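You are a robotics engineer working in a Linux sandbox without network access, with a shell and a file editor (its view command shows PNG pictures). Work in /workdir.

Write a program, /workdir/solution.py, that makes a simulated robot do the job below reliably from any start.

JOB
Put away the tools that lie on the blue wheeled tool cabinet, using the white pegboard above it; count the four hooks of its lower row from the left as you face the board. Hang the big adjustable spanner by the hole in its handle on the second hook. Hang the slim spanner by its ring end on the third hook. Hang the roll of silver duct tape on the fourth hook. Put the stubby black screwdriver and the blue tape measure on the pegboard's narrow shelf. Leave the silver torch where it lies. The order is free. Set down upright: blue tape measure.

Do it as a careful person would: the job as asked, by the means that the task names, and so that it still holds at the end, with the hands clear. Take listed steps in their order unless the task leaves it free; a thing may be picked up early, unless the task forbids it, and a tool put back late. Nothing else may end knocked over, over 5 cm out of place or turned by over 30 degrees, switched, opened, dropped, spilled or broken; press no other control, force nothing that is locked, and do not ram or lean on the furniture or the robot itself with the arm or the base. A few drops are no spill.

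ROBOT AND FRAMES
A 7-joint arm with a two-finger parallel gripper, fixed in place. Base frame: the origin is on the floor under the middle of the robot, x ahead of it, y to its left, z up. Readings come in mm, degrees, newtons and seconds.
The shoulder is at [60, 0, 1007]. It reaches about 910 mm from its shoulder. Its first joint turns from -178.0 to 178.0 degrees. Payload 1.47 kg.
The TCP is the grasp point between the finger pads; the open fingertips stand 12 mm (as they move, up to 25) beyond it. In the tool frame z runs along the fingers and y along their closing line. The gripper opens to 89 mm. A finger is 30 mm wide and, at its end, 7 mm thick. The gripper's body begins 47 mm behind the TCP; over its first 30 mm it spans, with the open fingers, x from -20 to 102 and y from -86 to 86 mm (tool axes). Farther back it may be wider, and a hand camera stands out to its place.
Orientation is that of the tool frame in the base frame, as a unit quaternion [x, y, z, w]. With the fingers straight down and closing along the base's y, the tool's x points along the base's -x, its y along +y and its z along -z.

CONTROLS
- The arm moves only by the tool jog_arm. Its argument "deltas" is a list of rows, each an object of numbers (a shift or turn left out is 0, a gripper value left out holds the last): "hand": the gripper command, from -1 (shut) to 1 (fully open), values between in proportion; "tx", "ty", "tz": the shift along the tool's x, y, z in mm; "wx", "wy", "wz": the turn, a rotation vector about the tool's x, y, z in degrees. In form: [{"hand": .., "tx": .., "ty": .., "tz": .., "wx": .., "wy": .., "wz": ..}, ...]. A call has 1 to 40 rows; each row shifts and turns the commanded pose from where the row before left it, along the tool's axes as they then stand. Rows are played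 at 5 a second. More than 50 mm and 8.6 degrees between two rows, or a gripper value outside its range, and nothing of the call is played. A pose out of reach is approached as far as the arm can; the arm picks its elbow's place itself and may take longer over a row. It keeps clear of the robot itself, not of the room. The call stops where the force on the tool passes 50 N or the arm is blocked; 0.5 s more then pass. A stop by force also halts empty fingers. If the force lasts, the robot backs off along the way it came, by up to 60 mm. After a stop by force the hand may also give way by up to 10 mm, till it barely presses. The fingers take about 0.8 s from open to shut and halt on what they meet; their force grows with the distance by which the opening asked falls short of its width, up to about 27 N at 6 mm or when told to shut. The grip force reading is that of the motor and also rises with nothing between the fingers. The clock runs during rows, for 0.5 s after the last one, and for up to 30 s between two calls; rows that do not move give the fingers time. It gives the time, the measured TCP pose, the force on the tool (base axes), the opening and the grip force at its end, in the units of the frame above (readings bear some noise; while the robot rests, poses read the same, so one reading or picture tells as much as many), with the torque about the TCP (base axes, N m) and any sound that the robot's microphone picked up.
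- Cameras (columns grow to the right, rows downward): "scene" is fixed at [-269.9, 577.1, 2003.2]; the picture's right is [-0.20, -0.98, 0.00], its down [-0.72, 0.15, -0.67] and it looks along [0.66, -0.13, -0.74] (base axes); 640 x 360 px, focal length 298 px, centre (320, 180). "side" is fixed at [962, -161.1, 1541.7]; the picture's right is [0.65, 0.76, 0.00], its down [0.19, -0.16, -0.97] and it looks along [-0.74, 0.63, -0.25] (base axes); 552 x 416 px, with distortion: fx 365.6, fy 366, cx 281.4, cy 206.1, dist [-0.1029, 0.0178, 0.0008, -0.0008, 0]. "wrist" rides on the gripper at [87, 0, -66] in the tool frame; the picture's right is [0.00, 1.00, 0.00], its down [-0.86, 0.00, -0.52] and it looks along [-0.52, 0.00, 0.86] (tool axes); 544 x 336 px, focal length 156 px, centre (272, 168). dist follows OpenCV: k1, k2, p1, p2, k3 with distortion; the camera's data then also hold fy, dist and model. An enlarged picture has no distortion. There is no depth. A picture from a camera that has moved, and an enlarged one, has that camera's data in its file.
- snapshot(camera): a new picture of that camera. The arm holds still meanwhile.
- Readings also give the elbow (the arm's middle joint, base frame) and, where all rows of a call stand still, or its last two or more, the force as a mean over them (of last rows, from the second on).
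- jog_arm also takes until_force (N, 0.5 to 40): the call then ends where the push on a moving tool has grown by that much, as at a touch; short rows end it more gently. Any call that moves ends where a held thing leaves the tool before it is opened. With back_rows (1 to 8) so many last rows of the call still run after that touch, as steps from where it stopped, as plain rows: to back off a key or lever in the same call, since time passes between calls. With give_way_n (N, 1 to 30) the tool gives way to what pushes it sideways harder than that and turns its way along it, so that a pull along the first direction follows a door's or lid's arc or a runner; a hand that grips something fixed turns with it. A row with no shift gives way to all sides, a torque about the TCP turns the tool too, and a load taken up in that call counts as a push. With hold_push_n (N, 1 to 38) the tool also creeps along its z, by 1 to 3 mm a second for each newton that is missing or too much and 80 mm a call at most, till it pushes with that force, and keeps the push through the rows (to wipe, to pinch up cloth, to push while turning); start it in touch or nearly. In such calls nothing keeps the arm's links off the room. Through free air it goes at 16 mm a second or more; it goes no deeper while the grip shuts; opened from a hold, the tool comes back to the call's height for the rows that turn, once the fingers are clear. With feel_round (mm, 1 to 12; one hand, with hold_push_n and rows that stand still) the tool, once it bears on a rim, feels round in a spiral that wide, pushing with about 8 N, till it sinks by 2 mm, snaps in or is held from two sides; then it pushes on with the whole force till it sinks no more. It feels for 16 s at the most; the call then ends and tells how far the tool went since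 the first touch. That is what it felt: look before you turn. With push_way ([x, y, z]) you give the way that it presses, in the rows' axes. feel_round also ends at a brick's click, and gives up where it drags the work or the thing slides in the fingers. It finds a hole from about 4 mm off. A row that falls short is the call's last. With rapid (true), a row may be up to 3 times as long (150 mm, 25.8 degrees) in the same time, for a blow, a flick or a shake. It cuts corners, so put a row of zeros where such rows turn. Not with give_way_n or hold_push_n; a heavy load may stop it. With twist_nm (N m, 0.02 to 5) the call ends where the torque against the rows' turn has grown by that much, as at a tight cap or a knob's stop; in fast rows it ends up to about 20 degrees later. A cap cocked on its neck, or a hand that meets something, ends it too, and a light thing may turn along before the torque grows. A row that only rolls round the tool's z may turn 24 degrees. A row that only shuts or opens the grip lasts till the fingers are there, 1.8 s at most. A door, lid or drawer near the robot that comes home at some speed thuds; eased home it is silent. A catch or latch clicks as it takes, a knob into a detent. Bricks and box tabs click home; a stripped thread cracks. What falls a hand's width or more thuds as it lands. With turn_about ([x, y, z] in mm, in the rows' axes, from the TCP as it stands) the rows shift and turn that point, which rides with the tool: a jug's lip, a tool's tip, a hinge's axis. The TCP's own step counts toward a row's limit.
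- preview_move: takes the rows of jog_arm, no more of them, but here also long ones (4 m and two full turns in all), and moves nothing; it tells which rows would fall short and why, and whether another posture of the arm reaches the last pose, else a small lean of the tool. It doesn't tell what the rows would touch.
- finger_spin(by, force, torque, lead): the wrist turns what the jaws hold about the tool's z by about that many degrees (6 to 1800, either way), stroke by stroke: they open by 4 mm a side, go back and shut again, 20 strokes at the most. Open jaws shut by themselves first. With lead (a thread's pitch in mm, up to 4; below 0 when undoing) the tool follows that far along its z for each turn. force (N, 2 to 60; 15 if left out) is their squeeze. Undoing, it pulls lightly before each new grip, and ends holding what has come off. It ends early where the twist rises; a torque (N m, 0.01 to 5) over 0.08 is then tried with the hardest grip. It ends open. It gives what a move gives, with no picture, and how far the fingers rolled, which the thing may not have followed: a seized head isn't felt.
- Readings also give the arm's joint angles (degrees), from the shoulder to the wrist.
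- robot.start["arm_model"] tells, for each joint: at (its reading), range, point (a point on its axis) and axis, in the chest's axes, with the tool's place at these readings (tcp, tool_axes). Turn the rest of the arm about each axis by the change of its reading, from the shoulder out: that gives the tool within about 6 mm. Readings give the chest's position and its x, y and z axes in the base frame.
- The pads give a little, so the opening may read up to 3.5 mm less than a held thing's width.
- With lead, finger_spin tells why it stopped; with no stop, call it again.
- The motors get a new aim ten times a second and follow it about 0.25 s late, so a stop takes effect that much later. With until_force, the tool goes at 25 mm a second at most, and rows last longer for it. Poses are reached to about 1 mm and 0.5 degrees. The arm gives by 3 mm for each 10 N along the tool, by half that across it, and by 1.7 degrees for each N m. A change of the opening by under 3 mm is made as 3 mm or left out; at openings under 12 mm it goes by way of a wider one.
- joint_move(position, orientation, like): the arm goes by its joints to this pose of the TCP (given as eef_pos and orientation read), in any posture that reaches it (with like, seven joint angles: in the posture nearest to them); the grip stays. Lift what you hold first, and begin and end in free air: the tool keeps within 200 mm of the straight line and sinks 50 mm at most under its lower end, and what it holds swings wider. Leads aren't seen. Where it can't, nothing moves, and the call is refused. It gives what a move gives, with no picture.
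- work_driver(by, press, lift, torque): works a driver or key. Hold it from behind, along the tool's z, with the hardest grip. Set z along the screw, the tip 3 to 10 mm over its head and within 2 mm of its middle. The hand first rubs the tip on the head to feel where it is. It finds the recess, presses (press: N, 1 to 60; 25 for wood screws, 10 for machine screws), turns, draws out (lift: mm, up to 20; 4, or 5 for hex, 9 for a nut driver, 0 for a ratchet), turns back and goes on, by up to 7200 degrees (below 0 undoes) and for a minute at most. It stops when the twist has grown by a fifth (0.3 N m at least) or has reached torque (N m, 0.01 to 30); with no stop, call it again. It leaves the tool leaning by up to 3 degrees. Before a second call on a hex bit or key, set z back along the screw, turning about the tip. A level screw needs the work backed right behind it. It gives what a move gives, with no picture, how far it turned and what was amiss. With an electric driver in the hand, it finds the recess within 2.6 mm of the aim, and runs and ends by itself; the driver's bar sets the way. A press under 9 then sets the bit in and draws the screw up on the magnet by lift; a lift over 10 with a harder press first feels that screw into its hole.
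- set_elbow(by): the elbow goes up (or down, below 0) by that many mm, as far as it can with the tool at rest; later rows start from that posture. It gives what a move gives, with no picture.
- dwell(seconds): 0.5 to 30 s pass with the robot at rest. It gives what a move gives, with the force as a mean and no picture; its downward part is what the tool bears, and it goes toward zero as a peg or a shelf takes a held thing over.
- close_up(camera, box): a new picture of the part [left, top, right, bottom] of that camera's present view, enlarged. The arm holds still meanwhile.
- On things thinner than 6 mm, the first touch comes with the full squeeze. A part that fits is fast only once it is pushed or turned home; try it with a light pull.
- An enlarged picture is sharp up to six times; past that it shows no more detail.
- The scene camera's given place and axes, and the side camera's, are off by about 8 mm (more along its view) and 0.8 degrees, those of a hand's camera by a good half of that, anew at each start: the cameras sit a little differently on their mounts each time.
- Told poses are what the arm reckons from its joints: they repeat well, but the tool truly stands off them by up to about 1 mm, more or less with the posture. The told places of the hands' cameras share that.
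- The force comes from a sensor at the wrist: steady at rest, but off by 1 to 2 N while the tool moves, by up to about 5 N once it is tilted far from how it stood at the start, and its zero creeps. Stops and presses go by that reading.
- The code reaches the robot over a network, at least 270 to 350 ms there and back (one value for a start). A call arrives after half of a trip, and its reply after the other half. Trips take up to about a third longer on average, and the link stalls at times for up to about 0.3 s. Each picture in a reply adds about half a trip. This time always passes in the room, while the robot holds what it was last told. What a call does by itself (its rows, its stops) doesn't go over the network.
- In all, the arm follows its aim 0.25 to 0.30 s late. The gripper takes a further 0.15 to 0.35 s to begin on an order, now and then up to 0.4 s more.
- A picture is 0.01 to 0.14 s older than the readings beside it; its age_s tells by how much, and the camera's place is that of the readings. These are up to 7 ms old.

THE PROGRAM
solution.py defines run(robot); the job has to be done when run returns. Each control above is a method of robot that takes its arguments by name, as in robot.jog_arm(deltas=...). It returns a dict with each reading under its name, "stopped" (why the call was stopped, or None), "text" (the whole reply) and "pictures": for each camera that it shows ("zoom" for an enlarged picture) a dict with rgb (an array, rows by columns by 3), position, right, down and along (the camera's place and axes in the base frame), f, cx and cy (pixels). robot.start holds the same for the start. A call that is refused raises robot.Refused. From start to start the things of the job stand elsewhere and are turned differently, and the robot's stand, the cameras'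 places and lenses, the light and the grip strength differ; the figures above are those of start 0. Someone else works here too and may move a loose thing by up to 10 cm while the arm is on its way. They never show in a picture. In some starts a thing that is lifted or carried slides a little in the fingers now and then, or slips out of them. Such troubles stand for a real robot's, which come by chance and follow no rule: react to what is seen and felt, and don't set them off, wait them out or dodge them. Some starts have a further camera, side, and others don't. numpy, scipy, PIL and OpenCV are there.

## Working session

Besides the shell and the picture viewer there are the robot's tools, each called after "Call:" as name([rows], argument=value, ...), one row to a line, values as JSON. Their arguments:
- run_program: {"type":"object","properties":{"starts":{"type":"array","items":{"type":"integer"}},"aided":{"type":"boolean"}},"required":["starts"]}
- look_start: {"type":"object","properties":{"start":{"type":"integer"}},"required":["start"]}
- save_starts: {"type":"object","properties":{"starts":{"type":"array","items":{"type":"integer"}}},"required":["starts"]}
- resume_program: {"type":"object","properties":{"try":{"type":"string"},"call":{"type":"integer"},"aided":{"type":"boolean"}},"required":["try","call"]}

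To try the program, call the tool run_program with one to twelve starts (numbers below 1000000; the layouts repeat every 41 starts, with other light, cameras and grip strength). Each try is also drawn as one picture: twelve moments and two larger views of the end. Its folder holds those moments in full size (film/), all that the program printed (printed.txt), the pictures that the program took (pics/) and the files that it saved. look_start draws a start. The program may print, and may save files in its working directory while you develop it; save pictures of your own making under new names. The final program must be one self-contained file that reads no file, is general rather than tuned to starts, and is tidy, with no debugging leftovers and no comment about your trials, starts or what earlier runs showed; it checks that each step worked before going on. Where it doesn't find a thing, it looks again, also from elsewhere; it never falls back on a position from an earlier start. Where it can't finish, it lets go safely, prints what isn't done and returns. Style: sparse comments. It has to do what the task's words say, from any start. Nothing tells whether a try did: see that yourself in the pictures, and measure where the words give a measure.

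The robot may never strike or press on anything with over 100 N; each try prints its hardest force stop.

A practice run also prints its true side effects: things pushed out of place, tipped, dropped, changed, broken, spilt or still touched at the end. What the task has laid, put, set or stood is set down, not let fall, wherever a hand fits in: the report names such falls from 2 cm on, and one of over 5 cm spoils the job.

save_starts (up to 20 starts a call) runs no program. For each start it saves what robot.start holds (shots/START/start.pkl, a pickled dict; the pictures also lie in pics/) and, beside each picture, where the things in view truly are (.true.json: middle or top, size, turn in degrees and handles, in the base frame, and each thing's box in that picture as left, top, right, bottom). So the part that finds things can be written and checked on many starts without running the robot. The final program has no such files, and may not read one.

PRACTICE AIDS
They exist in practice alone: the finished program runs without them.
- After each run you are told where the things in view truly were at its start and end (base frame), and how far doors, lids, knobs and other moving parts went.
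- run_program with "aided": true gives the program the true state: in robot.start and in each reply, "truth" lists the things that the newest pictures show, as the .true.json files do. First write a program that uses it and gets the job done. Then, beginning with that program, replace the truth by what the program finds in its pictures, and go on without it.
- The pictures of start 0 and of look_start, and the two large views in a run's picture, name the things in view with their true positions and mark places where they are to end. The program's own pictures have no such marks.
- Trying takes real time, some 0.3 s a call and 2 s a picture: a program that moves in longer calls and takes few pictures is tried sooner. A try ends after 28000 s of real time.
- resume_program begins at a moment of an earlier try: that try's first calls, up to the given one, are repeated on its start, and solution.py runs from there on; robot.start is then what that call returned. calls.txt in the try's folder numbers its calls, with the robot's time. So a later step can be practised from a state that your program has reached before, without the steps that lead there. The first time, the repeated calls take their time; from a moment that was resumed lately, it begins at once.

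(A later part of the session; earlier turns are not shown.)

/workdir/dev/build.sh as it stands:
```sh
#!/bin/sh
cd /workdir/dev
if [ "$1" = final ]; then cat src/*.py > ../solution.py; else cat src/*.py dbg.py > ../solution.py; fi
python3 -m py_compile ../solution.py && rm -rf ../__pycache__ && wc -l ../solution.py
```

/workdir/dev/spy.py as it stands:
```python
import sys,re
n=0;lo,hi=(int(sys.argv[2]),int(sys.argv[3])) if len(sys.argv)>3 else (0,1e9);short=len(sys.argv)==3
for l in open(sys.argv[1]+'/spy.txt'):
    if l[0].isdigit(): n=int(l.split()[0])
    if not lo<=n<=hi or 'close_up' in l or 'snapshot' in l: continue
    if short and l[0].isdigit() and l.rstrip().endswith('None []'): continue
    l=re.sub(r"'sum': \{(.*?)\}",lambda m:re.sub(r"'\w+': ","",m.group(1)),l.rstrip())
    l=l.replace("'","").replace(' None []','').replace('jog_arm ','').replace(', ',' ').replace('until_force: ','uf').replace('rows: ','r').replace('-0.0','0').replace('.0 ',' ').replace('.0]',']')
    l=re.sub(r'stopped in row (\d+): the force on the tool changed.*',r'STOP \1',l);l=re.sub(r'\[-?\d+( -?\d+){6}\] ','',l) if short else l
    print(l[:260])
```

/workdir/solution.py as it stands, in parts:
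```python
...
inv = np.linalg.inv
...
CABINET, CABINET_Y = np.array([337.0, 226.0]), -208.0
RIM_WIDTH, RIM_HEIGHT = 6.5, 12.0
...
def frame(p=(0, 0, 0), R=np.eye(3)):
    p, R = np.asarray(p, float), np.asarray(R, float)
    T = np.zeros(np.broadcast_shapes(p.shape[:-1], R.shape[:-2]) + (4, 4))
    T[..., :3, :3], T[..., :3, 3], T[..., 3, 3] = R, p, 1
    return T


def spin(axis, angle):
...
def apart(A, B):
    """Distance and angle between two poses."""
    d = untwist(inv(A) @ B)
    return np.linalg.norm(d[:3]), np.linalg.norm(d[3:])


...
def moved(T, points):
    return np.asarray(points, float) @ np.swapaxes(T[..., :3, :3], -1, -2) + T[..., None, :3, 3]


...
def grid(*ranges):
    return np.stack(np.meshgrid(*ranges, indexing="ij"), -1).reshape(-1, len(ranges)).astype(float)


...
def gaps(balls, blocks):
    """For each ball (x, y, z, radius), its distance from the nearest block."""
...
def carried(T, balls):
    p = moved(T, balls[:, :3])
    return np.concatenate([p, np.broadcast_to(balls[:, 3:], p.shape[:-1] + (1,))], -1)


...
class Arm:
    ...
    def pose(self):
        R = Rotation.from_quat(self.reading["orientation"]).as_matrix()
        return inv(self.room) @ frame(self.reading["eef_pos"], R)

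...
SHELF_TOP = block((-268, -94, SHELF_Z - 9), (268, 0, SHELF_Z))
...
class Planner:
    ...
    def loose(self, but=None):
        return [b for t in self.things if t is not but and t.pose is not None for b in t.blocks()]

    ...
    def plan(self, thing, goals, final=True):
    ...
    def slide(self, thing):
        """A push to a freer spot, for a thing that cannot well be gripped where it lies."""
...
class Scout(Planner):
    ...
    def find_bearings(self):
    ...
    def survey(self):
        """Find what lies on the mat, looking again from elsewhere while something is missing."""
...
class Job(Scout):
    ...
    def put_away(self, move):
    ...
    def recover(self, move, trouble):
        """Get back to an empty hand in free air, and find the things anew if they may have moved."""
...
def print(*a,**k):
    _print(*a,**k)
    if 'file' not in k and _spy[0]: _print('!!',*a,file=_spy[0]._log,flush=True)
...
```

```bash
cd /workdir/dev; ./build.sh; cat >> ../solution.py <<'EOF'

def _escapes(self, thing):
    way, length = grid(range(0, 360, 15), (60,)).T
    shifts = frame(np.linspace(0, 1, 14)[:, None, None] * (spin(2, way) @ X) * length[:, None])
    balls = carried(shifts @ thing.pose, thing.balls)
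    spots = moved(inv(self.cabinet), balls[..., :3])[..., :2]
    to_rim = (CABINET - RIM_WIDTH - np.abs(spots) - balls[..., 3:]).min(-2)
    room = np.dstack([to_rim, gaps(balls, self.loose(thing) + [SHELF_TOP]).min(-1)])
    ease = np.minimum(room, 50).sum(-1) - 0.3 * np.linalg.norm(spots.mean(-2) - (0, -30), axis=-1)
    gain = (ease[-1] - ease[0]+200) * (room > np.minimum(room[0], 10) - 2).all((0, 2))
    return [(shifts[-1, n], gain[n]) for n in np.argsort(-gain)[:8] if gain[n] > 20]
Job.escapes=_escapes
def _work(self):
    self.find_bearings();self.survey();arm=self.arm
    for thing in (self.things[1],self.things[0],self.things[5],self.things[2],self.things[4]):
        m=self.slide(thing)
        if not m.plan.grip: print(thing.name,'no plan');continue
        before=thing.pose.copy()
        print(thing.name,'shift',(m.plan.goal[-1]-thing.pose)[:3,3].round(),'hand z',(thing.pose@m.plan.grip.pose)[:3,2].round(2))
        try: self.put_away(m)
        except Trouble as t:
            print('trouble',t);self.recover(m,t)
        print('  went',None if thing.pose is None else ((thing.pose-before)[:3,3].round(),round(apart(thing.pose,before)[1])))
Job.work=_work
EOF
```

```text
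1916 ../solution.py
```

Call:
run_program(starts=[3], aided=true)

```text
start 3: the program ran to its end; ended at 344 s after 138 calls; force stops 0; side effects: tape measure tipped; picture: runs/027_start3/film.png
truly, at the start (base frame, mm): stubby screwdriver middle [126.0, -465.0, 976.0], turned 140.0 degrees; pegboard shelf top [479.0, -549.0, 1228.0], turned -135.0 degrees; tape measure middle [439.0, -612.0, 993.0], turned 29.0 degrees; adjustable spanner middle [266.0, -387.0, 968.0], turned -36.0 degrees; bottom second pegboard hook top [559.0, -468.0, 1423.0], turned -135.0 degrees; spanner middle [355.0, -304.0, 964.0], turned 159.0 degrees; bottom third pegboard hook top [397.0, -629.0, 1423.0], turned -135.0 degrees; duct tape middle [657.0, -341.0, 984.0], turned -141.0 degrees; bottom right pegboard hook top [213.0, -804.0, 1423.0], turned -135.0 degrees
truly, at the end (base frame, mm): stubby screwdriver middle [170.0, -449.0, 974.0], turned 102.0 degrees; pegboard shelf top [479.0, -549.0, 1228.0], turned -135.0 degrees; tape measure middle [429.0, -589.0, 976.0], turned 39.0 degrees; adjustable spanner middle [307.0, -430.0, 968.0], turned -36.0 degrees; bottom second pegboard hook top [559.0, -468.0, 1423.0], turned -135.0 degrees; spanner middle [386.0, -355.0, 964.0], turned 159.0 degrees; bottom third pegboard hook top [397.0, -629.0, 1423.0], turned -135.0 degrees; duct tape middle [599.0, -356.0, 984.0], turned -140.0 degrees; bottom right pegboard hook top [213.0, -804.0, 1423.0], turned -135.0 degrees; top tool cabinet drawer middle [296.0, -367.0, 872.0], slid to 0.0 (shut 0.0, open 375.0); masking tape middle [757.0, -307.0, 1385.0], turned 35.0 degrees
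truly, parts that move: top tool cabinet drawer slides from 0 (shut) to 375 (open) mm: 0 at the start, 0 to 0 on the way, 0 at the end; second tool cabinet drawer slides from 0 (shut) to 375 (open) mm: 0 at the start, 0 to 0 on the way, 0 at the end; third tool cabinet drawer slides from 0 (shut) to 375 (open) mm: 0 at the start, 0 to 0 on the way, 0 at the end; fourth tool cabinet drawer slides from 0 (shut) to 375 (open) mm: 0 at the start, 0 to 0 on the way, 0 at the end
slim spanner shift [16. 58.  0.] hand z [ 0.17 -0.   -0.98]
  went (array([14., 58.,  0.]), 0)
adjustable spanner shift [ 0. 60.  0.] hand z [-0.17 -0.   -0.98]
  went (array([ 1., 60.,  0.]), 0)
screwdriver shift [-52.  30.   0.] hand z [-0.09  0.15 -0.98]
  went (array([-26.,  15.,   0.]), 29)
duct tape shift [ 52. -30.   0.] hand z [ 0.11  0.63 -0.77]
  went (array([ 51., -30.,   0.]), 10)
tape measure shift [ -0. -60.   0.] hand z [-0.14  0.78 -0.62]
  went (array([ -9., -23., -18.]), 90)
Not done: screwdriver, tape measure, duct tape, adjustable spanner, slim spanner
```

```bash
cd /workdir/dev; python3 mkresume.py 023_start33 228
```

```text
1916 ../solution.py
{'adjustable spanner': (array([-116.,  -58., 1420.]), True), 'slim spanner': (array([ 114.,  -53., 1417.]), True), 'duct tape': (array([ 369.,  -57., 1387.]), True), 'torch': (array([269., -85., 982.]), False), 'tape measure': (array([-39., -61., 993.]), False), 'screwdriver': (array([-84., -45., 976.]), False)}
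```

Call:
resume_program(try="023_start33", call=228, aided=true)

```text
start 33: the program ran to its end; ended at 1307 s after 290 calls; force stops 0; side effects: none; picture: runs/028_start33/film.png
truly, at the start (base frame, mm): stubby screwdriver middle [538.0, 220.0, 976.0], turned 161.0 degrees; pegboard shelf top [479.0, 549.0, 1228.0], turned -45.0 degrees; tape measure middle [442.0, 571.0, 993.0], turned 61.0 degrees; adjustable spanner middle [383.0, 354.0, 968.0], turned -135.0 degrees; bottom second pegboard hook top [397.0, 629.0, 1423.0], turned -45.0 degrees; spanner middle [245.0, 380.0, 964.0], turned 83.0 degrees; bottom third pegboard hook top [559.0, 468.0, 1423.0], turned -45.0 degrees; duct tape middle [118.0, 532.0, 984.0], turned -135.0 degrees; bottom right pegboard hook top [734.0, 283.0, 1423.0], turned -45.0 degrees
truly, at the end (base frame, mm): stubby screwdriver middle [460.0, 578.0, 1237.0], turned 81.0 degrees; pegboard shelf top [479.0, 549.0, 1228.0], turned -45.0 degrees; tape measure middle [506.0, 526.0, 1261.0], turned -135.0 degrees; adjustable spanner middle [370.0, 604.0, 1330.0], turned -132.0 degrees; bottom second pegboard hook top [397.0, 629.0, 1423.0], turned -45.0 degrees; spanner middle [554.0, 462.0, 1341.0], turned -120.0 degrees; bottom third pegboard hook top [559.0, 468.0, 1423.0], turned -45.0 degrees; duct tape middle [735.0, 284.0, 1387.0], turned 134.0 degrees; bottom right pegboard hook top [734.0, 283.0, 1423.0], turned -45.0 degrees; wire brush middle [630.0, 432.0, 1497.0], turned 45.0 degrees; masking tape middle [505.0, 558.0, 1589.0], turned 124.0 degrees; torch middle [644.0, 333.0, 982.0], turned 45.0 degrees
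truly, parts that move: top tool cabinet drawer slides from 0 (shut) to 375 (open) mm: 0 at the start, 0 to 0 on the way, 0 at the end; second tool cabinet drawer slides from 0 (shut) to 375 (open) mm: 0 at the start, 0 to 0 on the way, 0 at the end; third tool cabinet drawer slides from 0 (shut) to 375 (open) mm: 0 at the start, 0 to 0 on the way, 0 at the end; fourth tool cabinet drawer slides from 0 (shut) to 375 (open) mm: 0 at the start, 0 to 0 on the way, 0 at the end
tape measure: there is no room for the arm
tape measure: it cannot go there as it is held
tape measure: it cannot go there as it is held
All five tools are put away.
```

```bash
cd /workdir/dev; cat ../runs/028_start33/spy.txt | grep -E '^(!!|# (move|search))' | cut -c1-200; python3 spy.py ../runs/028_start33 1 62 | cut -c1-210
```

```text
# search screwdriver 0.37 sight 0.99 [184.5, -5.0, 976.5] 30 [0.0, 0.0, 1.0]
# search screwdriver 0.69 sight 0.90 [-83.6, -46.7, 976.5] 127 [0.0, 0.0, 1.0]
# move screwdriver 619 slide grip z [0.3, -0.73, -0.62] w 0 50 goal [-84.0, -167.0, 976.0] 19s
# search screwdriver 0.79 sight 0.97 [-78.6, -53.4, 976.5] 151 [0.0, 0.0, 1.0]
# move screwdriver 627 slide grip z [-0.01, -0.79, -0.62] w 0 50 goal [-79.0, -173.0, 976.0] 3s
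# move screwdriver 628 slide grip z [-0.06, -0.79, -0.62] w 0 50 goal [-79.0, -173.0, 976.0] 5s
# move screwdriver 629 slide grip z [-0.17, -0.77, -0.62] w 0 50 goal [-74.0, -172.0, 976.0] 6s
# search screwdriver 0.78 sight 0.97 [-75.5, -47.1, 976.5] 167 [0.0, 0.0, 1.0]
# move screwdriver 629 slide grip z [-0.23, -0.75, -0.62] w 0 50 goal [-76.0, -167.0, 976.0] 5s
# move screwdriver 632 slide grip z [-0.38, -0.69, -0.62] w 0 50 goal [-76.0, -173.0, 976.0] 6s
# search screwdriver 0.67 sight 0.99 [-77.1, -67.2, 976.5] 169 [0.0, 0.0, 1.0]
# move screwdriver 635 slide grip z [-0.26, -0.74, -0.62] w 0 50 goal [-77.0, -187.0, 976.0] 5s
# move screwdriver 630 slide grip z [-0.07, -0.64, -0.77] w 0 50 goal [-76.0, -194.0, 976.0] 4s
# search screwdriver 0.77 sight 0.99 [-77.6, -91.0, 976.5] 178 [0.0, 0.0, 1.0]
# move screwdriver 416 turn grip z [0.26, -0.3, -0.92] w 35 47 goal [5.0, -270.0, 976.0] 3s
# move screwdriver 338 home grip z [0.77, 0.0, -0.64] w 35 62 goal [-23.0, -65.0, 1244.0] 1s
# move tape measure 272 home grip z [0.94, 0.0, -0.34] w 30 60 goal [205.0, -47.0, 1262.0] 1s
!! tape measure: there is no room for the arm
# move tape measure 330 home grip z [0.77, 0.0, -0.64] w 30 60 goal [205.0, -47.0, 1262.0] 1s
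!! tape measure: it cannot go there as it is held
# search tape measure 0.74 sight 0.99 [131.9, -266.1, 976.0] 83 [0.0, -1.0, 0.0]
# move tape measure 410 turn grip z [-0.0, 0.77, -0.64] w 71 88.9 goal [-0.0, -240.0, 994.0] 21s
# move tape measure 376 home grip z [-0.77, 0.0, -0.64] w 30 60 goal [35.0, -47.0, 1262.0] 8s
!! tape measure: it cannot go there as it is held
# move tape measure 337 home grip z [-0.77, 0.0, -0.64] w 30 60 goal [35.0, -47.0, 1262.0] 3s
!! All five tools are put away.
1 travel<reach {r7 -142.5 71.8 -139.2 -22 -34.3 24.6} -> 522.7 [89.5 -404.8 1244.7] [68 -22 0 96 150 -75 -116] F [0 0.4 0.3] w 26.8
5 travel<reach {r6 -26.9 -191.7 -16.6 21 -14.2 -29.1} -> 527.3 [-99.6 -358.7 1270.7] [74 5 3 59 171 -84 -146] F [0.4 0.2 0.4] w 26.8
# fit 0  survey view 0 score 0.87 sight 0.92 [0.3 0.2 0 0 0 0]
# fit 1 torch on_mat<survey view 0 score 0.78 sight 0.93 [0.8 -0.1 0 0 0 0.2]
# fit 2 tape measure on_mat<survey view 0 score 0.65 sight 0.99 [-0.4 0.1 0 0 0 0.8]
# fit 3 screwdriver on_mat<survey view 0 score 0.59 sight 0.99 [0.4 0.6 0 0 0 -0.9]
# search screwdriver 0.37 sight 0.99 [184.5 -5 976.5] 30 [0 0 1]
9 travel<reach {r6 66.9 176.4 35.7 -24.6 5.2 29.3} -> 541 [87.8 -333.7 1247.8] [64 2 -5 68 158 -85 -129] F [-0.1 0.1 0.2] w 26.8
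13 travel<reach {r7 -91.7 -197.4 -37.6 20.4 -3.9 -32.2} -> 545.7 [-129.5 -349.4 1249.1] [75 12 12 55 161 -86 -140] F [-0.1 0.3 0.2] w 26.8
# fit 8 screwdriver survey view 6 score 0.89 sight 0.90 [-0.8 0.3 0 0 0 0.1]
# fit 9 torch on_mat<survey view 6 score 0.76 sight 0.93 [0.3 0.4 0 0 0 0]
# fit 10 tape measure on_mat<survey view 6 score 0.68 sight 0.99 [0.1 1.5 0 0 0 -0.3]
# search screwdriver 0.69 sight 0.90 [-83.6 -46.7 976.5] 127 [0 0 1]
# move screwdriver 619 slide grip z [0.3 -0.73 -0.62] w 0 50 goal [-84 -167 976] 19s
17 set_width<approach {r1 0.1} -> 572.6 [-129.6 -349.5 1249.1] [75 12 12 55 161 -86 -141] F [0.1 0.2 0.3] w 50.1
18 travel<approach {r12 317 -26.2 91.8 -2.8 74.9 -24.1} -> 577.2 [-170.5 -136.6 1448.5] [87 15 -2 67 85 -30 -119] F [0.1 0.7 0.7] w 50.1
19 travel<approach {r12 96.1 -305.4 92.9 60.4 17.7 -54.4} -> 581.2 [-396.6 -176.9 1288.6] [69 18 21 76 8 22 -106] F [0.4 0.5 0.4] w 50.1
20 travel<approach {r10 -130.2 -306.8 128.5 59 -38.9 -34.1} -> 584.9 [-143.3 -109.4 1084.9] [82 19 -6 89 -54 57 -93] F [0.1 0.3 0.6] w 50.1
# fit 12 screwdriver on_mat<sight<confirm view 12 score 0.64 sight 0.85 [-1.5 3.1 0 0 0 4.6]
# fit 13 tape measure on_mat<sight<confirm_neighbours view 13 score 0.55 sight 0.80 [2.7 0.2 0 0 0 1.1]
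23 set_width<push_clear {r1 -1.0} -> 588.2 [-143.4 -109.4 1085.2] [82 19 -6 89 -54 57 -93] F [0.2 0.2 0.6] w 0.0
24 feel<descend {uf6 r12 -6.2 -7.1 93.9 -3.8 0 -2.7} -> 594.5 [-104.3 -42.5 1032.1] [74 27 -7 87 -56 42 -96] F [0.2 -0.1 0.4] w 0.0
25 feel<push_clear {uf3 r15 23.4 0 18.5 -0.1 0 0.3} -> 597.7 [-104.9 -43.1 1015.2] [74 28 -7 88 -57 41 -93] F [-0.1 0.2 1.1] w 0 STOP 12
26 push_clear<put_away {uf18 hold_push_n: 8.4 push_way: [0.7885676660919546 0014649654122066147 0.6149462495784721] r10 11.1 -8.6 -14.3 0 0 0} -> 600.5 [-106.1 -63.2 1007.2] [76 24 -8 94 -60 40 -90] F [-2.1 -0.
27 back_out<push_clear {uf20 r22 -7.9 0.1 -99.2 0 0 0} -> 606 [-135.1 -128.8 1071.8] [80 13 -4 100 -58 50 -91] F [-0.1 0.4 0.3] w 0.0
28 travel<reach {r12 -62.9 -28.1 -134.9 3.9 11 83.9} -> 609.4 [-112.2 -223.3 1187.3] [79 -7 -1 103 -36 59 -29] F [0 0.3 0.4] w 0.0
29 travel<reach {r12 -63.1 -18.5 -144.6 20.1 4 83.0} -> 612.6 [-99.6 -359.3 1269.4] [76 -30 0 108 -9 69 35] F [0.1 0.3 0.3] w 0.0
33 travel<reach {r6 4.3 197.5 -5.2 -18.4 -0.1 -12.3} -> 616.4 [100.1 -357.8 1269.2] [71 -38 -11 111 -24 77 12] F [-0.1 0.4 0.4] w 0.0
# fit 14 screwdriver survey<push_clear<put_away view 14 score 0.85 sight 0.93 [0.8 0.3 0 0 0 0]
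# fit 15 torch on_mat<survey<push_clear view 16 score 0.79 sight 0.93 [-1 -0.8 0 0 0 -0.1]
# fit 16 tape measure on_mat<survey<push_clear view 15 score 0.64 sight 0.99 [0.1 -6.1 0 0 0 -3.3]
# fit 17 screwdriver on_mat<survey<push_clear view 15 score 0.56 sight 0.99 [8.4 -9.5 0 0 0 12.2]
# search screwdriver 0.79 sight 0.97 [-78.6 -53.4 976.5] 151 [0 0 1]
# move screwdriver 627 slide grip z [01 -0.79 -0.62] w 0 50 goal [-79 -173 976] 3s
37 set_width<approach {r1 0.1} -> 627.5 [99.6 -357.7 1269.3] [71 -37 -11 111 -24 77 12] F [0 0.3 0.4] w 49.7
38 travel<approach {r12 173.1 -60.5 67.5 -21.2 -4.9 -81.3} -> 632.5 [-29.9 -221.4 1216.4] [77 -8 -1 101 -49 72 -40] F [0 0.3 0.5] w 49.7
39 travel<approach {r10 159.9 72.1 96.2 -7.7 1 -66.8} -> 635.3 [-143.2 -119.7 1081.4] [80 17 -2 92 -56 57 -90] F [-0.1 0.4 0.3] w 49.7
# fit 20 screwdriver on_mat<sight<confirm view 20 score 0.71 sight 0.82 [-0.2 4.6 0 0 0 0.9]
41 set_width<push_clear {r1 -1.0} -> 637.5 [-142.8 -119.9 1081.9] [80 17 -2 92 -56 57 -90] F [0.1 0.1 0.4] w 0.0
42 feel<descend {uf6 r11 -6.7 -1.9 89.2 -0.5 0.2 -0.7} -> 644.1 [-105.9 -55.8 1031.7] [74 26 -4 87 -57 48 -92] F [0 0.1 0.5] w 0.0
43 feel<push_clear {uf3 r15 22.9 -0.8 18.5 -0.3 -0.1 -0.1} -> 647.2 [-105.2 -56 1015.6] [74 27 -4 89 -59 46 -90] F [-0.4 -0.1 0.5] w 0 STOP 11
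44 push_clear<put_away {uf18 hold_push_n: 8.5 push_way: [0.7876142913560991 0.003435364457575349 0.6161590105830421] r11 10.8 -9.7 -13.8 0 0 0.0} -> 650.3 [-105.2 -76.5 1000.4] [75 24 -4 95 -62 45 -85] F [0 -1 
45 back_out<push_clear {uf20 r21 -15.3 0 -97 0 0 0} -> 655.3 [-137.6 -135.1 1071.7] [78 14 0 98 -58 55 -89] F [0.2 0.1 0.1] w 0.0
46 travel<reach {r12 -64.8 -32.2 -133 3.2 12.3 82.5} -> 658.8 [-114.2 -230.5 1186.1] [77 -7 2 103 -36 62 -27] F [0.3 0.4 0] w 0.0
47 travel<reach {r11 -60.8 -13.1 -140.5 20.7 5.2 81.4} -> 661.9 [-100.3 -358.5 1268.9] [74 -29 1 108 -7 69 34] F [0.1 0.3 0] w 0.0
51 travel<reach {r7 2.6 198.4 -5.5 -18.6 0 -11.8} -> 665.8 [100 -359.5 1270.8] [69 -37 -10 111 -24 77 11] F [-0.2 -0.1 0.5] w 0.0
# fit 21 screwdriver survey<push_clear<put_away view 21 score 0.85 sight 0.94 [-0.1 0 0 0 0 0]
# fit 22 torch on_mat<survey<push_clear view 23 score 0.78 sight 0.93 [-0.5 0.1 0 0 0 -0.1]
# fit 23 tape measure on_mat<survey<push_clear view 22 score 0.66 sight 0.99 [-0.4 0.4 0 0 0 -0.9]
# fit 24 screwdriver on_mat<survey<push_clear view 22 score 0.70 sight 0.99 [9.9 -22.8 0 0 0 2.7]
# move screwdriver 628 slide grip z [06 -0.79 -0.62] w 0 50 goal [-79 -173 976] 5s
55 set_width<approach {r1 0.1} -> 677.9 [99.9 -359.4 1270.8] [69 -37 -10 111 -24 77 11] F [0 0 0.6] w 50.1
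56 travel<approach {r12 175.7 -61.7 71.5 -20.3 -4.9 -81.4} -> 682.9 [-32.5 -219.4 1214.9] [75 -7 0 100 -48 71 -40] F [-0.1 0 0.3] w 50.1
57 travel<approach {r10 156.5 70.5 95.6 -7.6 0.3 -66.9} -> 686.6 [-143 -120.1 1080.9] [78 17 0 92 -56 58 -90] F [0.4 0.1 0.5] w 50.1
# fit 25 screwdriver on_mat<sight<confirm view 27 score 0.73 sight 0.82 [0 6 0 0 0 -2.5]
# fit 26 tape measure on_mat<sight<confirm_neighbours view 28 score 0.53 sight 0.79 [1.4 2.1 0 0 0 2.9]
60 set_width<push_clear {r1 -1.0} -> 689.8 [-143 -120.1 1081.2] [78 17 0 92 -56 58 -90] F [0.2 0.1 0.4] w 0.0
61 feel<descend {uf6 r11 -6.8 3.3 88.3 1.9 -0.2 1.4} -> 695.8 [-106 -55.8 1031.7] [73 28 -1 85 -58 52 -90] F [0 0.1 0.5] w 0.0
62 feel<push_clear {uf3 r15 23.4 -0.2 17.9 0.1 -0.2 0} -> 698.9 [-106.3 -56.4 1014.3] [73 28 -2 86 -59 51 -88] F [-0.6 0.3 0.7] w 0 STOP 11
```

View /workdir/runs/028_start33/film.png

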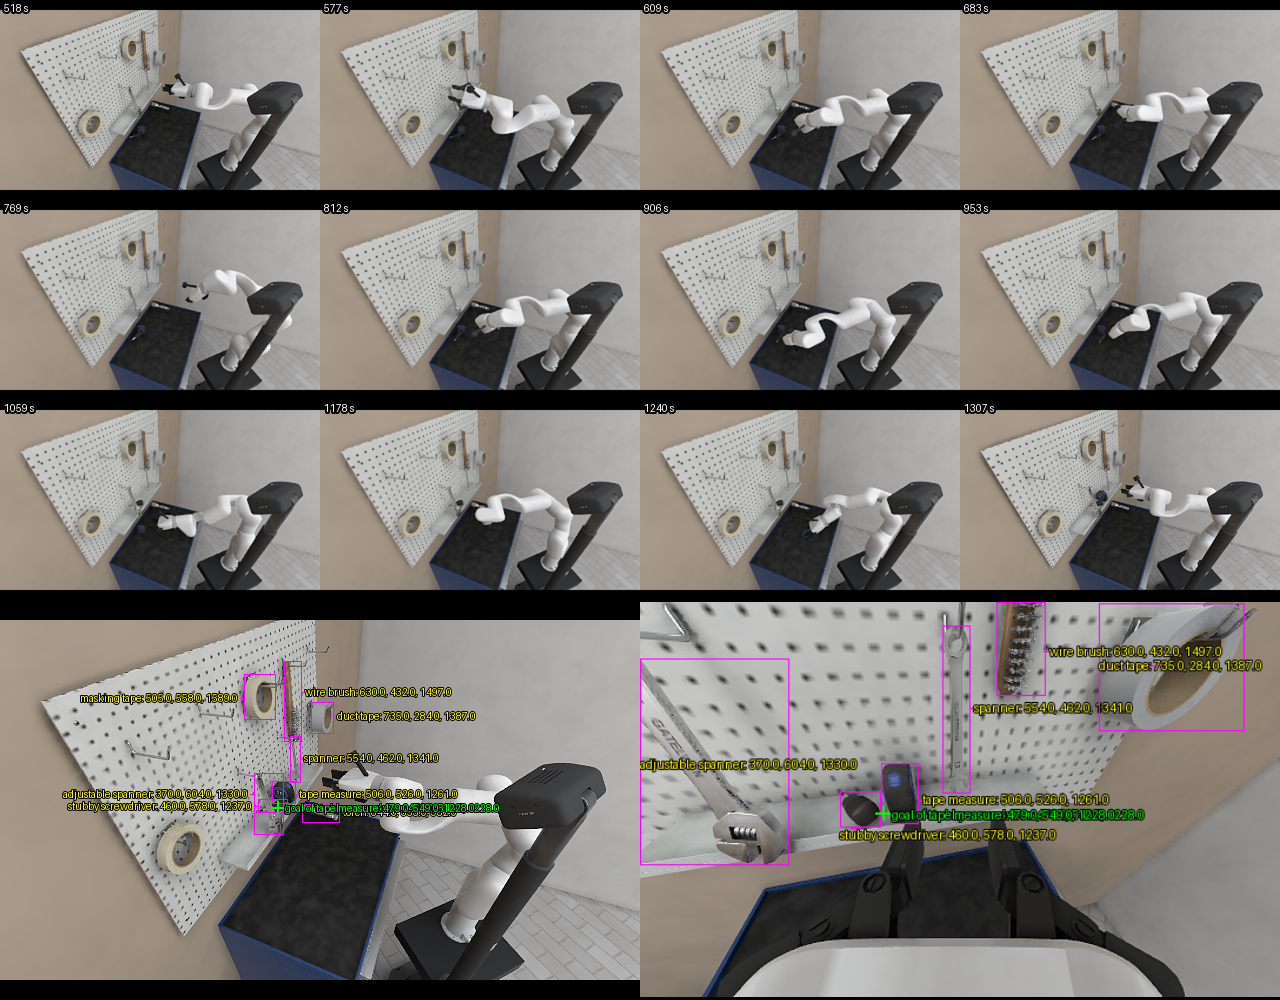

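```bash
cd /workdir/dev; python3 spy.py ../runs/028_start33 196 290 | grep -v "survey" | cut -c1-200
```

```text
196 set_width<let_go {r1 0.1} -> 1047 [-17.2 -67 1261] [73 23 -44 64 61 73 -46] F [0.5 0.3 0.2] w 49.1
197 back_out<let_go {uf20 r14 0 0 -70 0 0 0} -> 1050.7 [23.2 -104 1305] [70 18 -45 63 58 80 -45] F [0.2 0.2 -0.1] w 49.1
# fit 77 screwdriver is_in_place<put_away view 79 score 0.72 sight 0.99 [-0.4 -6.7 -0.4 0.5 2.2 -6.9]
# move tape measure 272 home grip z [0.94 0 -0.34] w 30 60 goal [205 -47 1262] 1s
199 set_width<approach {r1 0.3} -> 1054.3 [22.9 -103.7 1304.9] [70 18 -45 62 58 80 -45] F [0.1 0.3 0] w 60.1
200 travel<approach {r12 -260.7 -85.5 76.7 -29.2 22.2 0.2} -> 1059.2 [-15.9 -150.1 1073] [56 1 -1 140 -1 -31 0] F [0.6 -0.1 -0.4] w 60.1
201 travel<approach {r1 -5.3 -0.5 1 0.3 -0.1 0.2} -> 1060.3 [-15.7 -150 1067.2] [56 2 -1 140 -1 -31 0] F [0.6 0.1 0.1] w 60.1
# fit 78 tape measure on_mat<sight<confirm view 80 score 0.54 sight 0.99 [0.7 -0.3 0 0 0 -1.1]
204 feel<descend {uf6 r10 -33.9 -2.2 93.5 -0.6 -0.1 0.6} -> 1066.7 [-31.1 -76.4 1002.8] [56 22 0 125 1 -36 -1] F [0.7 0 0.1] w 60.1
!! tape measure: there is no room for the arm
205 back_out<recover {uf20 r20 34.7 0.3 -93.6 -0.3 0.4 0.0} -> 1071.5 [-18.5 -151.4 1066.8] [56 1 1 140 4 -31 -2] F [0.5 -0.1 -0.2] w 60.1
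# move tape measure 330 home grip z [0.77 0 -0.64] w 30 60 goal [205 -47 1262] 1s
206 set_width<approach {r1 0.3} -> 1073.8 [-18.5 -151.2 1066.8] [56 2 1 140 4 -32 -2] F [0.5 0 -0.2] w 60.1
207 travel<approach {r12 126.2 54.4 3.5 -16.3 15 79.4} -> 1077.9 [81.2 -121.4 1153.3] [59 3 4 120 63 -31 23] F [0.4 0.3 -0.1] w 60.1
208 travel<approach {r12 -3.2 95.9 7.5 -24.6 6 78.8} -> 1081.4 [16 -133.6 1092] [51 10 13 94 142 -29 23] F [0.8 0.1 0] w 60.1
209 travel<approach {r3 -1.1 35.2 6.9 -9.1 2.2 15.0} -> 1083.4 [-20.2 -135.5 1078.5] [40 14 22 88 165 -30 13] F [0.6 -0.1 0.3] w 60.1
# fit 79 tape measure on_mat<sight<confirm view 82 score 0.57 sight 0.98 [0.4 0.1 0 0 0 -1.5]
211 feel<descend {uf6 r10 6.8 2.4 99 1.3 -0.3 1.1} -> 1089.2 [-33.1 -64.8 1009.2] [49 29 15 78 153 -26 25] F [0.2 0.1 0.1] w 60.1
# fit 80 tape measure refit<pick<put_away view 83 score 0.50 sight 0.96 [-0.2 0.1 0 0 0 -0.2]
# fit 81 tape measure refit<pick<put_away view 83 score 0.52 sight 0.97 [-0.4 -2.5 0 0 0 -5.7]
213 set_width<pick {r1 -1.0} -> 1092 [-33.1 -64.9 1009.4] [49 29 15 78 153 -26 25] F [0.3 0 0.1] w 32.0
214 pick<put_away {r13 -2.6 6.6 -125.2 0 0 0.0} -> 1095.5 [-25.2 -160.2 1090.7] [41 9 23 92 161 -31 20] F [0.4 0.2 -2.6] w 32.0
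215 travel<present {r12 -97.3 -227.9 -31 -7.8 -25.8 1.9} -> 1101.5 [205.3 -129.9 1174.9] [-9 -6 35 116 100 34 74] F [0.6 0.1 -2.7] w 32.0
216 travel<present {r12 -12.8 -38.5 -166.9 2.4 21.8 2.5} -> 1104.8 [285.7 -232.4 1252.8] [-22 -17 27 106 56 60 113] F [1.1 0.1 -2.5] w 32.0
217 travel<present {r8 -123.7 71.3 32.9 9.5 4.4 6.6} -> 1107.3 [204.5 -141.7 1332.1] [-25 -4 53 83 19 51 159] F [0.5 -0.1 -2.7] w 32.0
# fit 82 tape measure refit<check_hold<present view 84 score 0.33 sight 0.98 [0.5 0 0 -0.1 -0.2 -0.8]
# fit 83 tape measure refit<check_hold<present view 84 score 0.45 sight 0.98 [9.4 -0.2 4.3 0 -6.4 -0.4]
# fit 84 tape measure refit<check_hold<present view 84 score 0.46 sight 0.98 [3.1 0.2 -4.3 -0.3 -2.5 0.2]
# fit 85 tape measure refit<check_hold<present view 84 score 0.44 sight 0.98 [5.1 -0.2 5 0.6 -2.8 0.1]
# fit 86 tape measure refit<check_hold<present view 84 score 0.65 sight 0.98 [10.3 -0.7 -0.2 0.2 -18.8 0.4]
!! tape measure: it cannot go there as it is held
219 travel<present {r12 5.7 110.6 30.6 -29.6 13.8 -56.8} -> 1114.3 [105.6 -184.4 1286.5] [-17 12 63 66 8 85 112] F [0.4 0.4 0.2] w 0 stopped in row 12: the held thing left the tool; the commanded pose
220 set_width<recover {r1 0.3} -> 1116.2 [105.6 -184.4 1286.4] [-17 12 63 66 8 85 112] F [0.3 0.3 0.2] w 60.5
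221 travel<reach {r12 -12.1 108 -9.2 -4 20.5 -88.2} -> 1119.5 [124 -282.8 1257.8] [-13 -25 37 95 22 81 9] F [0.1 -0.1 0.6] w 60.5
222 travel<reach {r4 -37 42.2 -36.3 1.5 4.8 -28.9} -> 1121.3 [152.5 -342.5 1269.6] [-5 -34 21 105 25 80 -28] F [0.3 0.1 0.2] w 60.5
226 travel<reach {r6 49.3 -204.4 29.9 20.5 6.6 -32.2} -> 1124.9 [-58.3 -344 1265.6] [13 -37 26 108 39 79 -44] F [0.4 0.4 0] w 60.1
# search tape measure 0.74 sight 0.99 [131.9 -266.1 976] 83 [0 -1 0]
# move tape measure 410 turn grip z [0 0.77 -0.64] w 71 88.9 goal [0 -240 994] 21s
230 set_width<approach {r1 1.0} -> 1158.1 [-57.3 -344.2 1266.6] [13 -37 26 108 40 79 -44] F [0.4 0.1 0.1] w 88.8
231 travel<approach {r12 -102.3 143.4 183.2 -1.8 -72.1 -46.5} -> 1161.3 [93.6 -259.9 1073.5] [17 12 52 95 -43 100 -58] F [0.1 0.4 -0.3] w 88.8
# fit 101 tape measure on_mat<sight<confirm view 91 score 0.59 sight 0.99 [1.3 0 -0.5 0 1.6 0]
# fit 102 torch on_mat<sight<confirm_neighbours view 92 score 0.65 sight 0.49 [-0.8 -17.9 0 0 0 -14.4]
234 feel<descend {uf6 r10 22.7 0.7 94.5 1.1 -0.3 1.5} -> 1167.6 [136.7 -266.6 986.8] [10 12 52 109 -45 87 -52] F [-0.1 -0.1 0.2] w 88.8
# fit 103 tape measure refit<pick<put_away view 93 score 0.54 sight 0.96 [0.1 0 -0.2 0 -0.1 0]
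# fit 104 tape measure refit<pick<put_away view 93 score 0.55 sight 0.94 [1.8 0 -0.2 0 -4.8 0]
236 set_width<pick {r1 -1.0} -> 1170.8 [136.5 -266.3 987.2] [10 12 52 109 -45 87 -52] F [0.2 -0.2 1.6] w 72.0
237 pick<put_away {r9 -20.9 0.1 -89.7 0 0 0} -> 1173.5 [94.7 -260.3 1068.6] [16 14 53 94 -44 101 -55] F [0.5 0.1 -2.4] w 72.0
238 travel<present {r12 16.9 8.3 -75.2 -8.4 4.7 59.5} -> 1177.6 [38.7 -242.3 1119.3] [27 12 50 89 -47 101 4] F [0 0.3 -2.5] w 72.0
239 travel<present {r12 1.9 -20.1 -38 -2.8 6.5 60.8} -> 1180.8 [-4.8 -238.1 1133] [36 12 47 87 -50 101 68] F [0.2 -0.1 -2.5] w 72.0
240 travel<present {r9 -42.7 -16.4 35.3 -5 4.1 45.0} -> 1183.4 [-10.9 -241.8 1073.5] [43 17 42 92 -54 103 122] F [0.1 0 -2.5] w 72.0
# fit 105 tape measure refit<check_hold<present view 94 score 0.52 sight 0.98 [0.7 0.6 0.1 -0.2 0.1 0.3]
# fit 106 tape measure refit<check_hold<present view 94 score 0.56 sight 0.98 [0.2 -0.1 3.9 -3.4 0.4 -0.3]
# fit 107 tape measure refit<check_hold<present view 94 score 0.52 sight 0.98 [0.8 0.7 10.2 -0.1 0.2 0.5]
# fit 108 tape measure refit<check_hold<present view 94 score 0.36 sight 0.98 [0 -1.2 -2.3 7.2 -0.4 0.5]
# fit 109 tape measure refit<check_hold<present view 94 score 0.37 sight 0.98 [0 -1.5 4.5 7.2 -0.2 0.5]
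242 feel<carry_in {uf5 r5 -41.6 -0.4 34.6 0 -0.4 0.1} -> 1188.3 [-11.1 -241.7 1020.1] [40 20 44 98 -55 98 127] F [0.2 0.1 -2.4] w 72.0
243 feel<carry_in {uf4 r6 -15.8 -0.2 13.5 0.1 0.3 0.1} -> 1190.4 [-11.7 -240.7 999.7] [41 21 43 99 -56 97 130] F [0.1 0 -2.4] w 72.0
244 feel<lower {uf3 r26 -19.9 0 16.7 0 0 0.0} -> 1194.5 [-12.1 -241 986.9] [41 22 43 100 -56 96 131] F [0.1 -0.1 -2.4] w 72 STOP 16
245 set_width<let_go {r1 0.9} -> 1196 [-12.1 -240.9 987.2] [41 22 43 100 -56 96 131] F [0.1 -0.1 -0.7] w 84.4
246 back_out<let_go {uf20 r20 33.3 0 -93 0 0 0} -> 1200.8 [-61 -249.7 1073.1] [50 23 44 85 -56 110 125] F [0.1 -0.1 0] w 84.4
# move tape measure 376 home grip z [-0.77 0 -0.64] w 30 60 goal [35 -47 1262] 8s
247 set_width<approach {r1 0.3} -> 1210.2 [-60.9 -249.8 1073] [50 23 44 85 -56 110 125] F [0.2 -0.1 0] w 59.5
248 travel<approach {r12 24.3 -201.8 -63.2 82 -6.8 -21.9} -> 1214 [-141.5 -163.5 1158.6] [28 -6 34 114 -108 8 131] F [0.1 0.4 0.2] w 59.5
249 travel<approach {r7 -133.3 136.2 -108.7 -1.4 -24.2 -16.2} -> 1216.3 [8.2 -294.8 1073.4] [11 -24 26 128 -132 -31 132] F [0.6 -0.4 -0.2] w 59.5
# fit 110 tape measure on_mat<sight<confirm view 95 score 0.54 sight 0.99 [1.4 0.9 0 0 0 1.7]
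251 feel<descend {uf6 r8 -17.2 3.1 78.6 1.2 -0.3 -1.3} -> 1221.3 [2.5 -246.3 1008.7] [20 -10 21 130 -122 -18 115] F [0.2 -0.2 -0.2] w 59.5
# fit 111 tape measure refit<pick<put_away view 96 score 0.38 sight 0.67 [-0.1 -0.4 0 0 0 -0.3]
# fit 112 tape measure refit<pick<put_away view 96 score 0.42 sight 0.71 [-0.7 0.7 0 0 0 -1.9]
253 set_width<pick {r1 -1.0} -> 1224 [2.3 -246.4 1009.1] [20 -10 21 130 -122 -18 115] F [0.2 -0.2 -0.2] w 32.0
254 pick<put_away {r10 30.7 0.1 -90.8 0 0 0} -> 1226.8 [12.6 -294.9 1091] [10 -23 26 125 -134 -35 132] F [0.1 -0.3 -2.9] w 32.0
!! tape measure: it cannot go there as it is held
255 travel<present {r4 34.1 6.8 35.8 14 0 -11.7} -> 1229.3 [2.6 -245 1094.1] [14 -4 20 112 -129 -42 110] F [0.1 -0.2 -2.4] w 32.0
# fit 113 tape measure refit<check_hold<present view 97 score 0.42 sight 0.98 [-0.2 -0.1 0.1 -0.2 -0.1 0.3]
# fit 114 tape measure refit<check_hold<present view 97 score 0.43 sight 0.98 [-0.9 0.1 0.2 0.1 2.1 0.2]
# fit 115 tape measure refit<check_hold<present view 97 score 0.47 sight 0.98 [1.3 0.7 4 0.1 -1.7 -0.7]
# fit 116 tape measure refit<check_hold<present view 97 score 0.42 sight 0.98 [1.2 0.2 9.4 0.5 -1.9 -0.1]
# fit 117 tape measure refit<check_hold<present view 97 score 0.35 sight 0.98 [-1.9 -1.3 9.8 1.2 4 -0.2]
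257 feel<carry_in {uf5 r5 -42.6 0.1 35.4 -0.2 -0.2 0.1} -> 1234.6 [3.4 -245.7 1038.3] [15 -3 19 122 -119 -36 95] F [0.5 -0.2 -2.7] w 32.0
258 feel<carry_in {uf4 r5 -14.5 -0.3 13.2 -0.1 0.2 0} -> 1236.4 [2.1 -245.2 1019.6] [15 -3 18 126 -112 -34 87] F [0.1 -0.1 -2.8] w 32.0
259 feel<lower {uf3 r26 -19.9 0 16.8 0 0 0.0} -> 1239.9 [2.4 -245.6 1009.3] [15 -2 18 128 -109 -33 83] F [0.4 0.1 -2.1] w 32 STOP 13
260 set_width<let_go {r1 0.0} -> 1241.4 [2.3 -245.4 1009.6] [15 -2 18 128 -109 -33 83] F [0.2 0 -0.5] w 44.5
261 back_out<let_go {uf20 r17 16.1 0 -78.6 0 0 0.0} -> 1245.7 [27.9 -289.3 1071.5] [11 -12 16 126 -120 -45 96] F [0.3 0.3 0] w 44.5
# move tape measure 337 home grip z [-0.77 0 -0.64] w 30 60 goal [35 -47 1262] 3s
262 set_width<approach {r1 0.3} -> 1250.2 [27.7 -289.1 1071.4] [11 -12 16 126 -120 -45 96] F [0.3 0.3 0] w 59.5
263 travel<approach {r1 1.6 -0.2 0.1 -0.1 0.3 0.1} -> 1251.6 [27.1 -288.2 1072.5] [11 -12 16 125 -121 -45 96] F [0.1 0.1 0] w 59.5
# fit 118 tape measure on_mat<sight<confirm view 98 score 0.57 sight 0.99 [-0.7 1.1 0 0 0 -0.2]
266 feel<descend {uf6 r8 -15.6 0.7 79.2 -0.2 0.3 0.2} -> 1257.1 [1.7 -243.7 1010.4] [15 -2 18 128 -108 -33 82] F [0.4 -0.2 0.4] w 59.5
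# fit 119 tape measure refit<pick<put_away view 100 score 0.45 sight 0.67 [-0.2 0.2 0 0 0 0.1]
# fit 120 tape measure refit<pick<put_away view 100 score 0.45 sight 0.67 [-0.4 0.2 0 0 0 -0.1]
268 set_width<pick {r1 -1.0} -> 1259.8 [1.8 -243.5 1010.3] [15 -2 18 128 -108 -33 81] F [0.3 -0.1 0.4] w 32.0
269 pick<put_away {r10 31.1 0.1 -90.9 0 0 0.0} -> 1262.7 [26.6 -287.3 1092.1] [11 -12 16 122 -123 -47 100] F [0.2 0.1 -2.6] w 32.0
270 travel<present {r12 251.9 67.4 23.9 -26.1 28.8 -8.8} -> 1266.8 [0.4 -165.8 1318.1] [19 -14 19 108 -90 -15 76] F [0.2 -0.1 -2.7] w 32.0
271 travel<present {r12 -0.7 45.4 39.2 -3.9 -37.4 11.9} -> 1270.1 [34.9 -142.5 1333.3] [49 -5 3 86 -6 49 9] F [0.4 0.1 -2.6] w 32.0
# fit 121 tape measure refit<check_hold<present view 101 score 0.45 sight 0.98 [-0.2 0.1 0.5 0 0.3 0.3]
# fit 122 tape measure refit<check_hold<present view 101 score 0.44 sight 0.98 [-1.4 0.9 -3 0.2 2.3 0]
# fit 123 tape measure refit<check_hold<present view 101 score 0.44 sight 0.98 [-4.4 1 2.8 -0.6 7.3 0.2]
# fit 124 tape measure refit<check_hold<present view 101 score 0.40 sight 0.98 [-5.4 0.2 9.6 -0.4 9.5 0]
# fit 125 tape measure refit<check_hold<present view 101 score 0.34 sight 0.98 [-5.8 -0.6 11.2 0.8 12 -0.2]
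273 feel<carry_in {uf5 r8 39.7 0.2 83.8 -0.2 -0.2 0.0} -> 1276.4 [34.8 -52.7 1310.2] [48 13 3 68 -7 49 8] F [0.4 -0.4 -2.4] w 32.0
274 feel<carry_in {uf4 r6 -16.7 0.3 14 -0.1 -0.1 0} -> 1278.5 [35.3 -52.6 1288.5] [48 12 3 74 -7 45 8] F [0 -0.4 -2.4] w 32.0
275 feel<lower {uf3 r27 -20 0.1 16.6 0 0 0} -> 1282.3 [35.3 -52.4 1278.3] [48 11 3 76 -7 43 9] F [0.4 -0.2 -1.3] w 32 STOP 15
276 set_width<let_go {r1 0.0} -> 1283.8 [35.3 -52.4 1278.4] [48 11 3 76 -7 43 9] F [0.3 -0.2 -0.4] w 44.5
277 back_out<let_go {uf20 r14 0 0 -70 0 0 0.0} -> 1287.6 [34.5 -105.8 1323.5] [48 2 4 79 -7 48 9] F [0.4 -0.1 -0.1] w 44.5
# fit 126 tape measure is_in_place<put_away view 102 score 0.70 sight 0.99 [-1 1.2 -0.1 0.4 0.2 -0.9]
279 travel<reach {r10 -124.2 -50.5 -101 3.6 33.1 -7.3} -> 1292.5 [-29.1 -208.3 1217.9] [19 -22 47 137 45 -23 -23] F [0.1 -0.4 0.2] w 44.5
# fit 127 screwdriver is_in_place<inspect view 103 score 0.60 sight 0.98 [-8.5 7.9 2.4 0.3 2.8 -7.2]
281 travel<reach {r2 15.7 65.8 -2.2 0.3 -0.4 0.3} -> 1294.5 [36.3 -208 1233.6] [39 -22 19 140 30 -20 -20] F [0.3 -0.4 -0.1] w 44.5
# fit 128 tape measure is_in_place<inspect view 104 score 0.60 sight 0.99 [-8.3 1.4 -0.2 1.5 0.6 -4.2]
283 travel<reach {r9 136.5 275.8 17.1 -19.6 1.1 2.7} -> 1298.1 [312 -211.3 1362.2] [28 -18 -3 116 22 0 -23] F [-0.4 -0.2 0.4] w 44.5
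# fit 129 duct tape is_in_place<inspect view 105 score 0.64 sight 0.99 [-0.2 0.2 0 -0.1 -0.5 0]
285 travel<reach {r12 -53.5 -410.2 -83.7 19.1 8.8 0.4} -> 1302.2 [-96.5 -229.2 1311] [13 -23 63 118 78 -28 -53] F [-0.1 -0.2 0.4] w 44.5
286 travel<reach {r1 -10.5 -17.7 -16.3 0.4 -1.5 -0.4} -> 1303.4 [-114.2 -244.8 1300.4] [17 -21 64 116 86 -32 -62] F [0.4 -0.3 -0.1] w 44.5
# fit 130 adjustable spanner is_in_place<inspect view 106 score 0.61 sight 0.99 [0.2 1.1 1.9 0.8 0.6 -0.7]
288 travel<reach {r6 30.4 189 53.9 -12.6 -8.6 0.7} -> 1306.3 [79.8 -210.6 1323.7] [32 -14 29 100 120 -30 -112] F [-0.1 -0.5 0.5] w 44.5
# fit 131 slim spanner is_in_place<inspect view 107 score 0.43 sight 0.99 [0 -0.1 -0.5 -0.6 0.1 -0.1]
!! All five tools are put away.
# real 604 cpu 205
```

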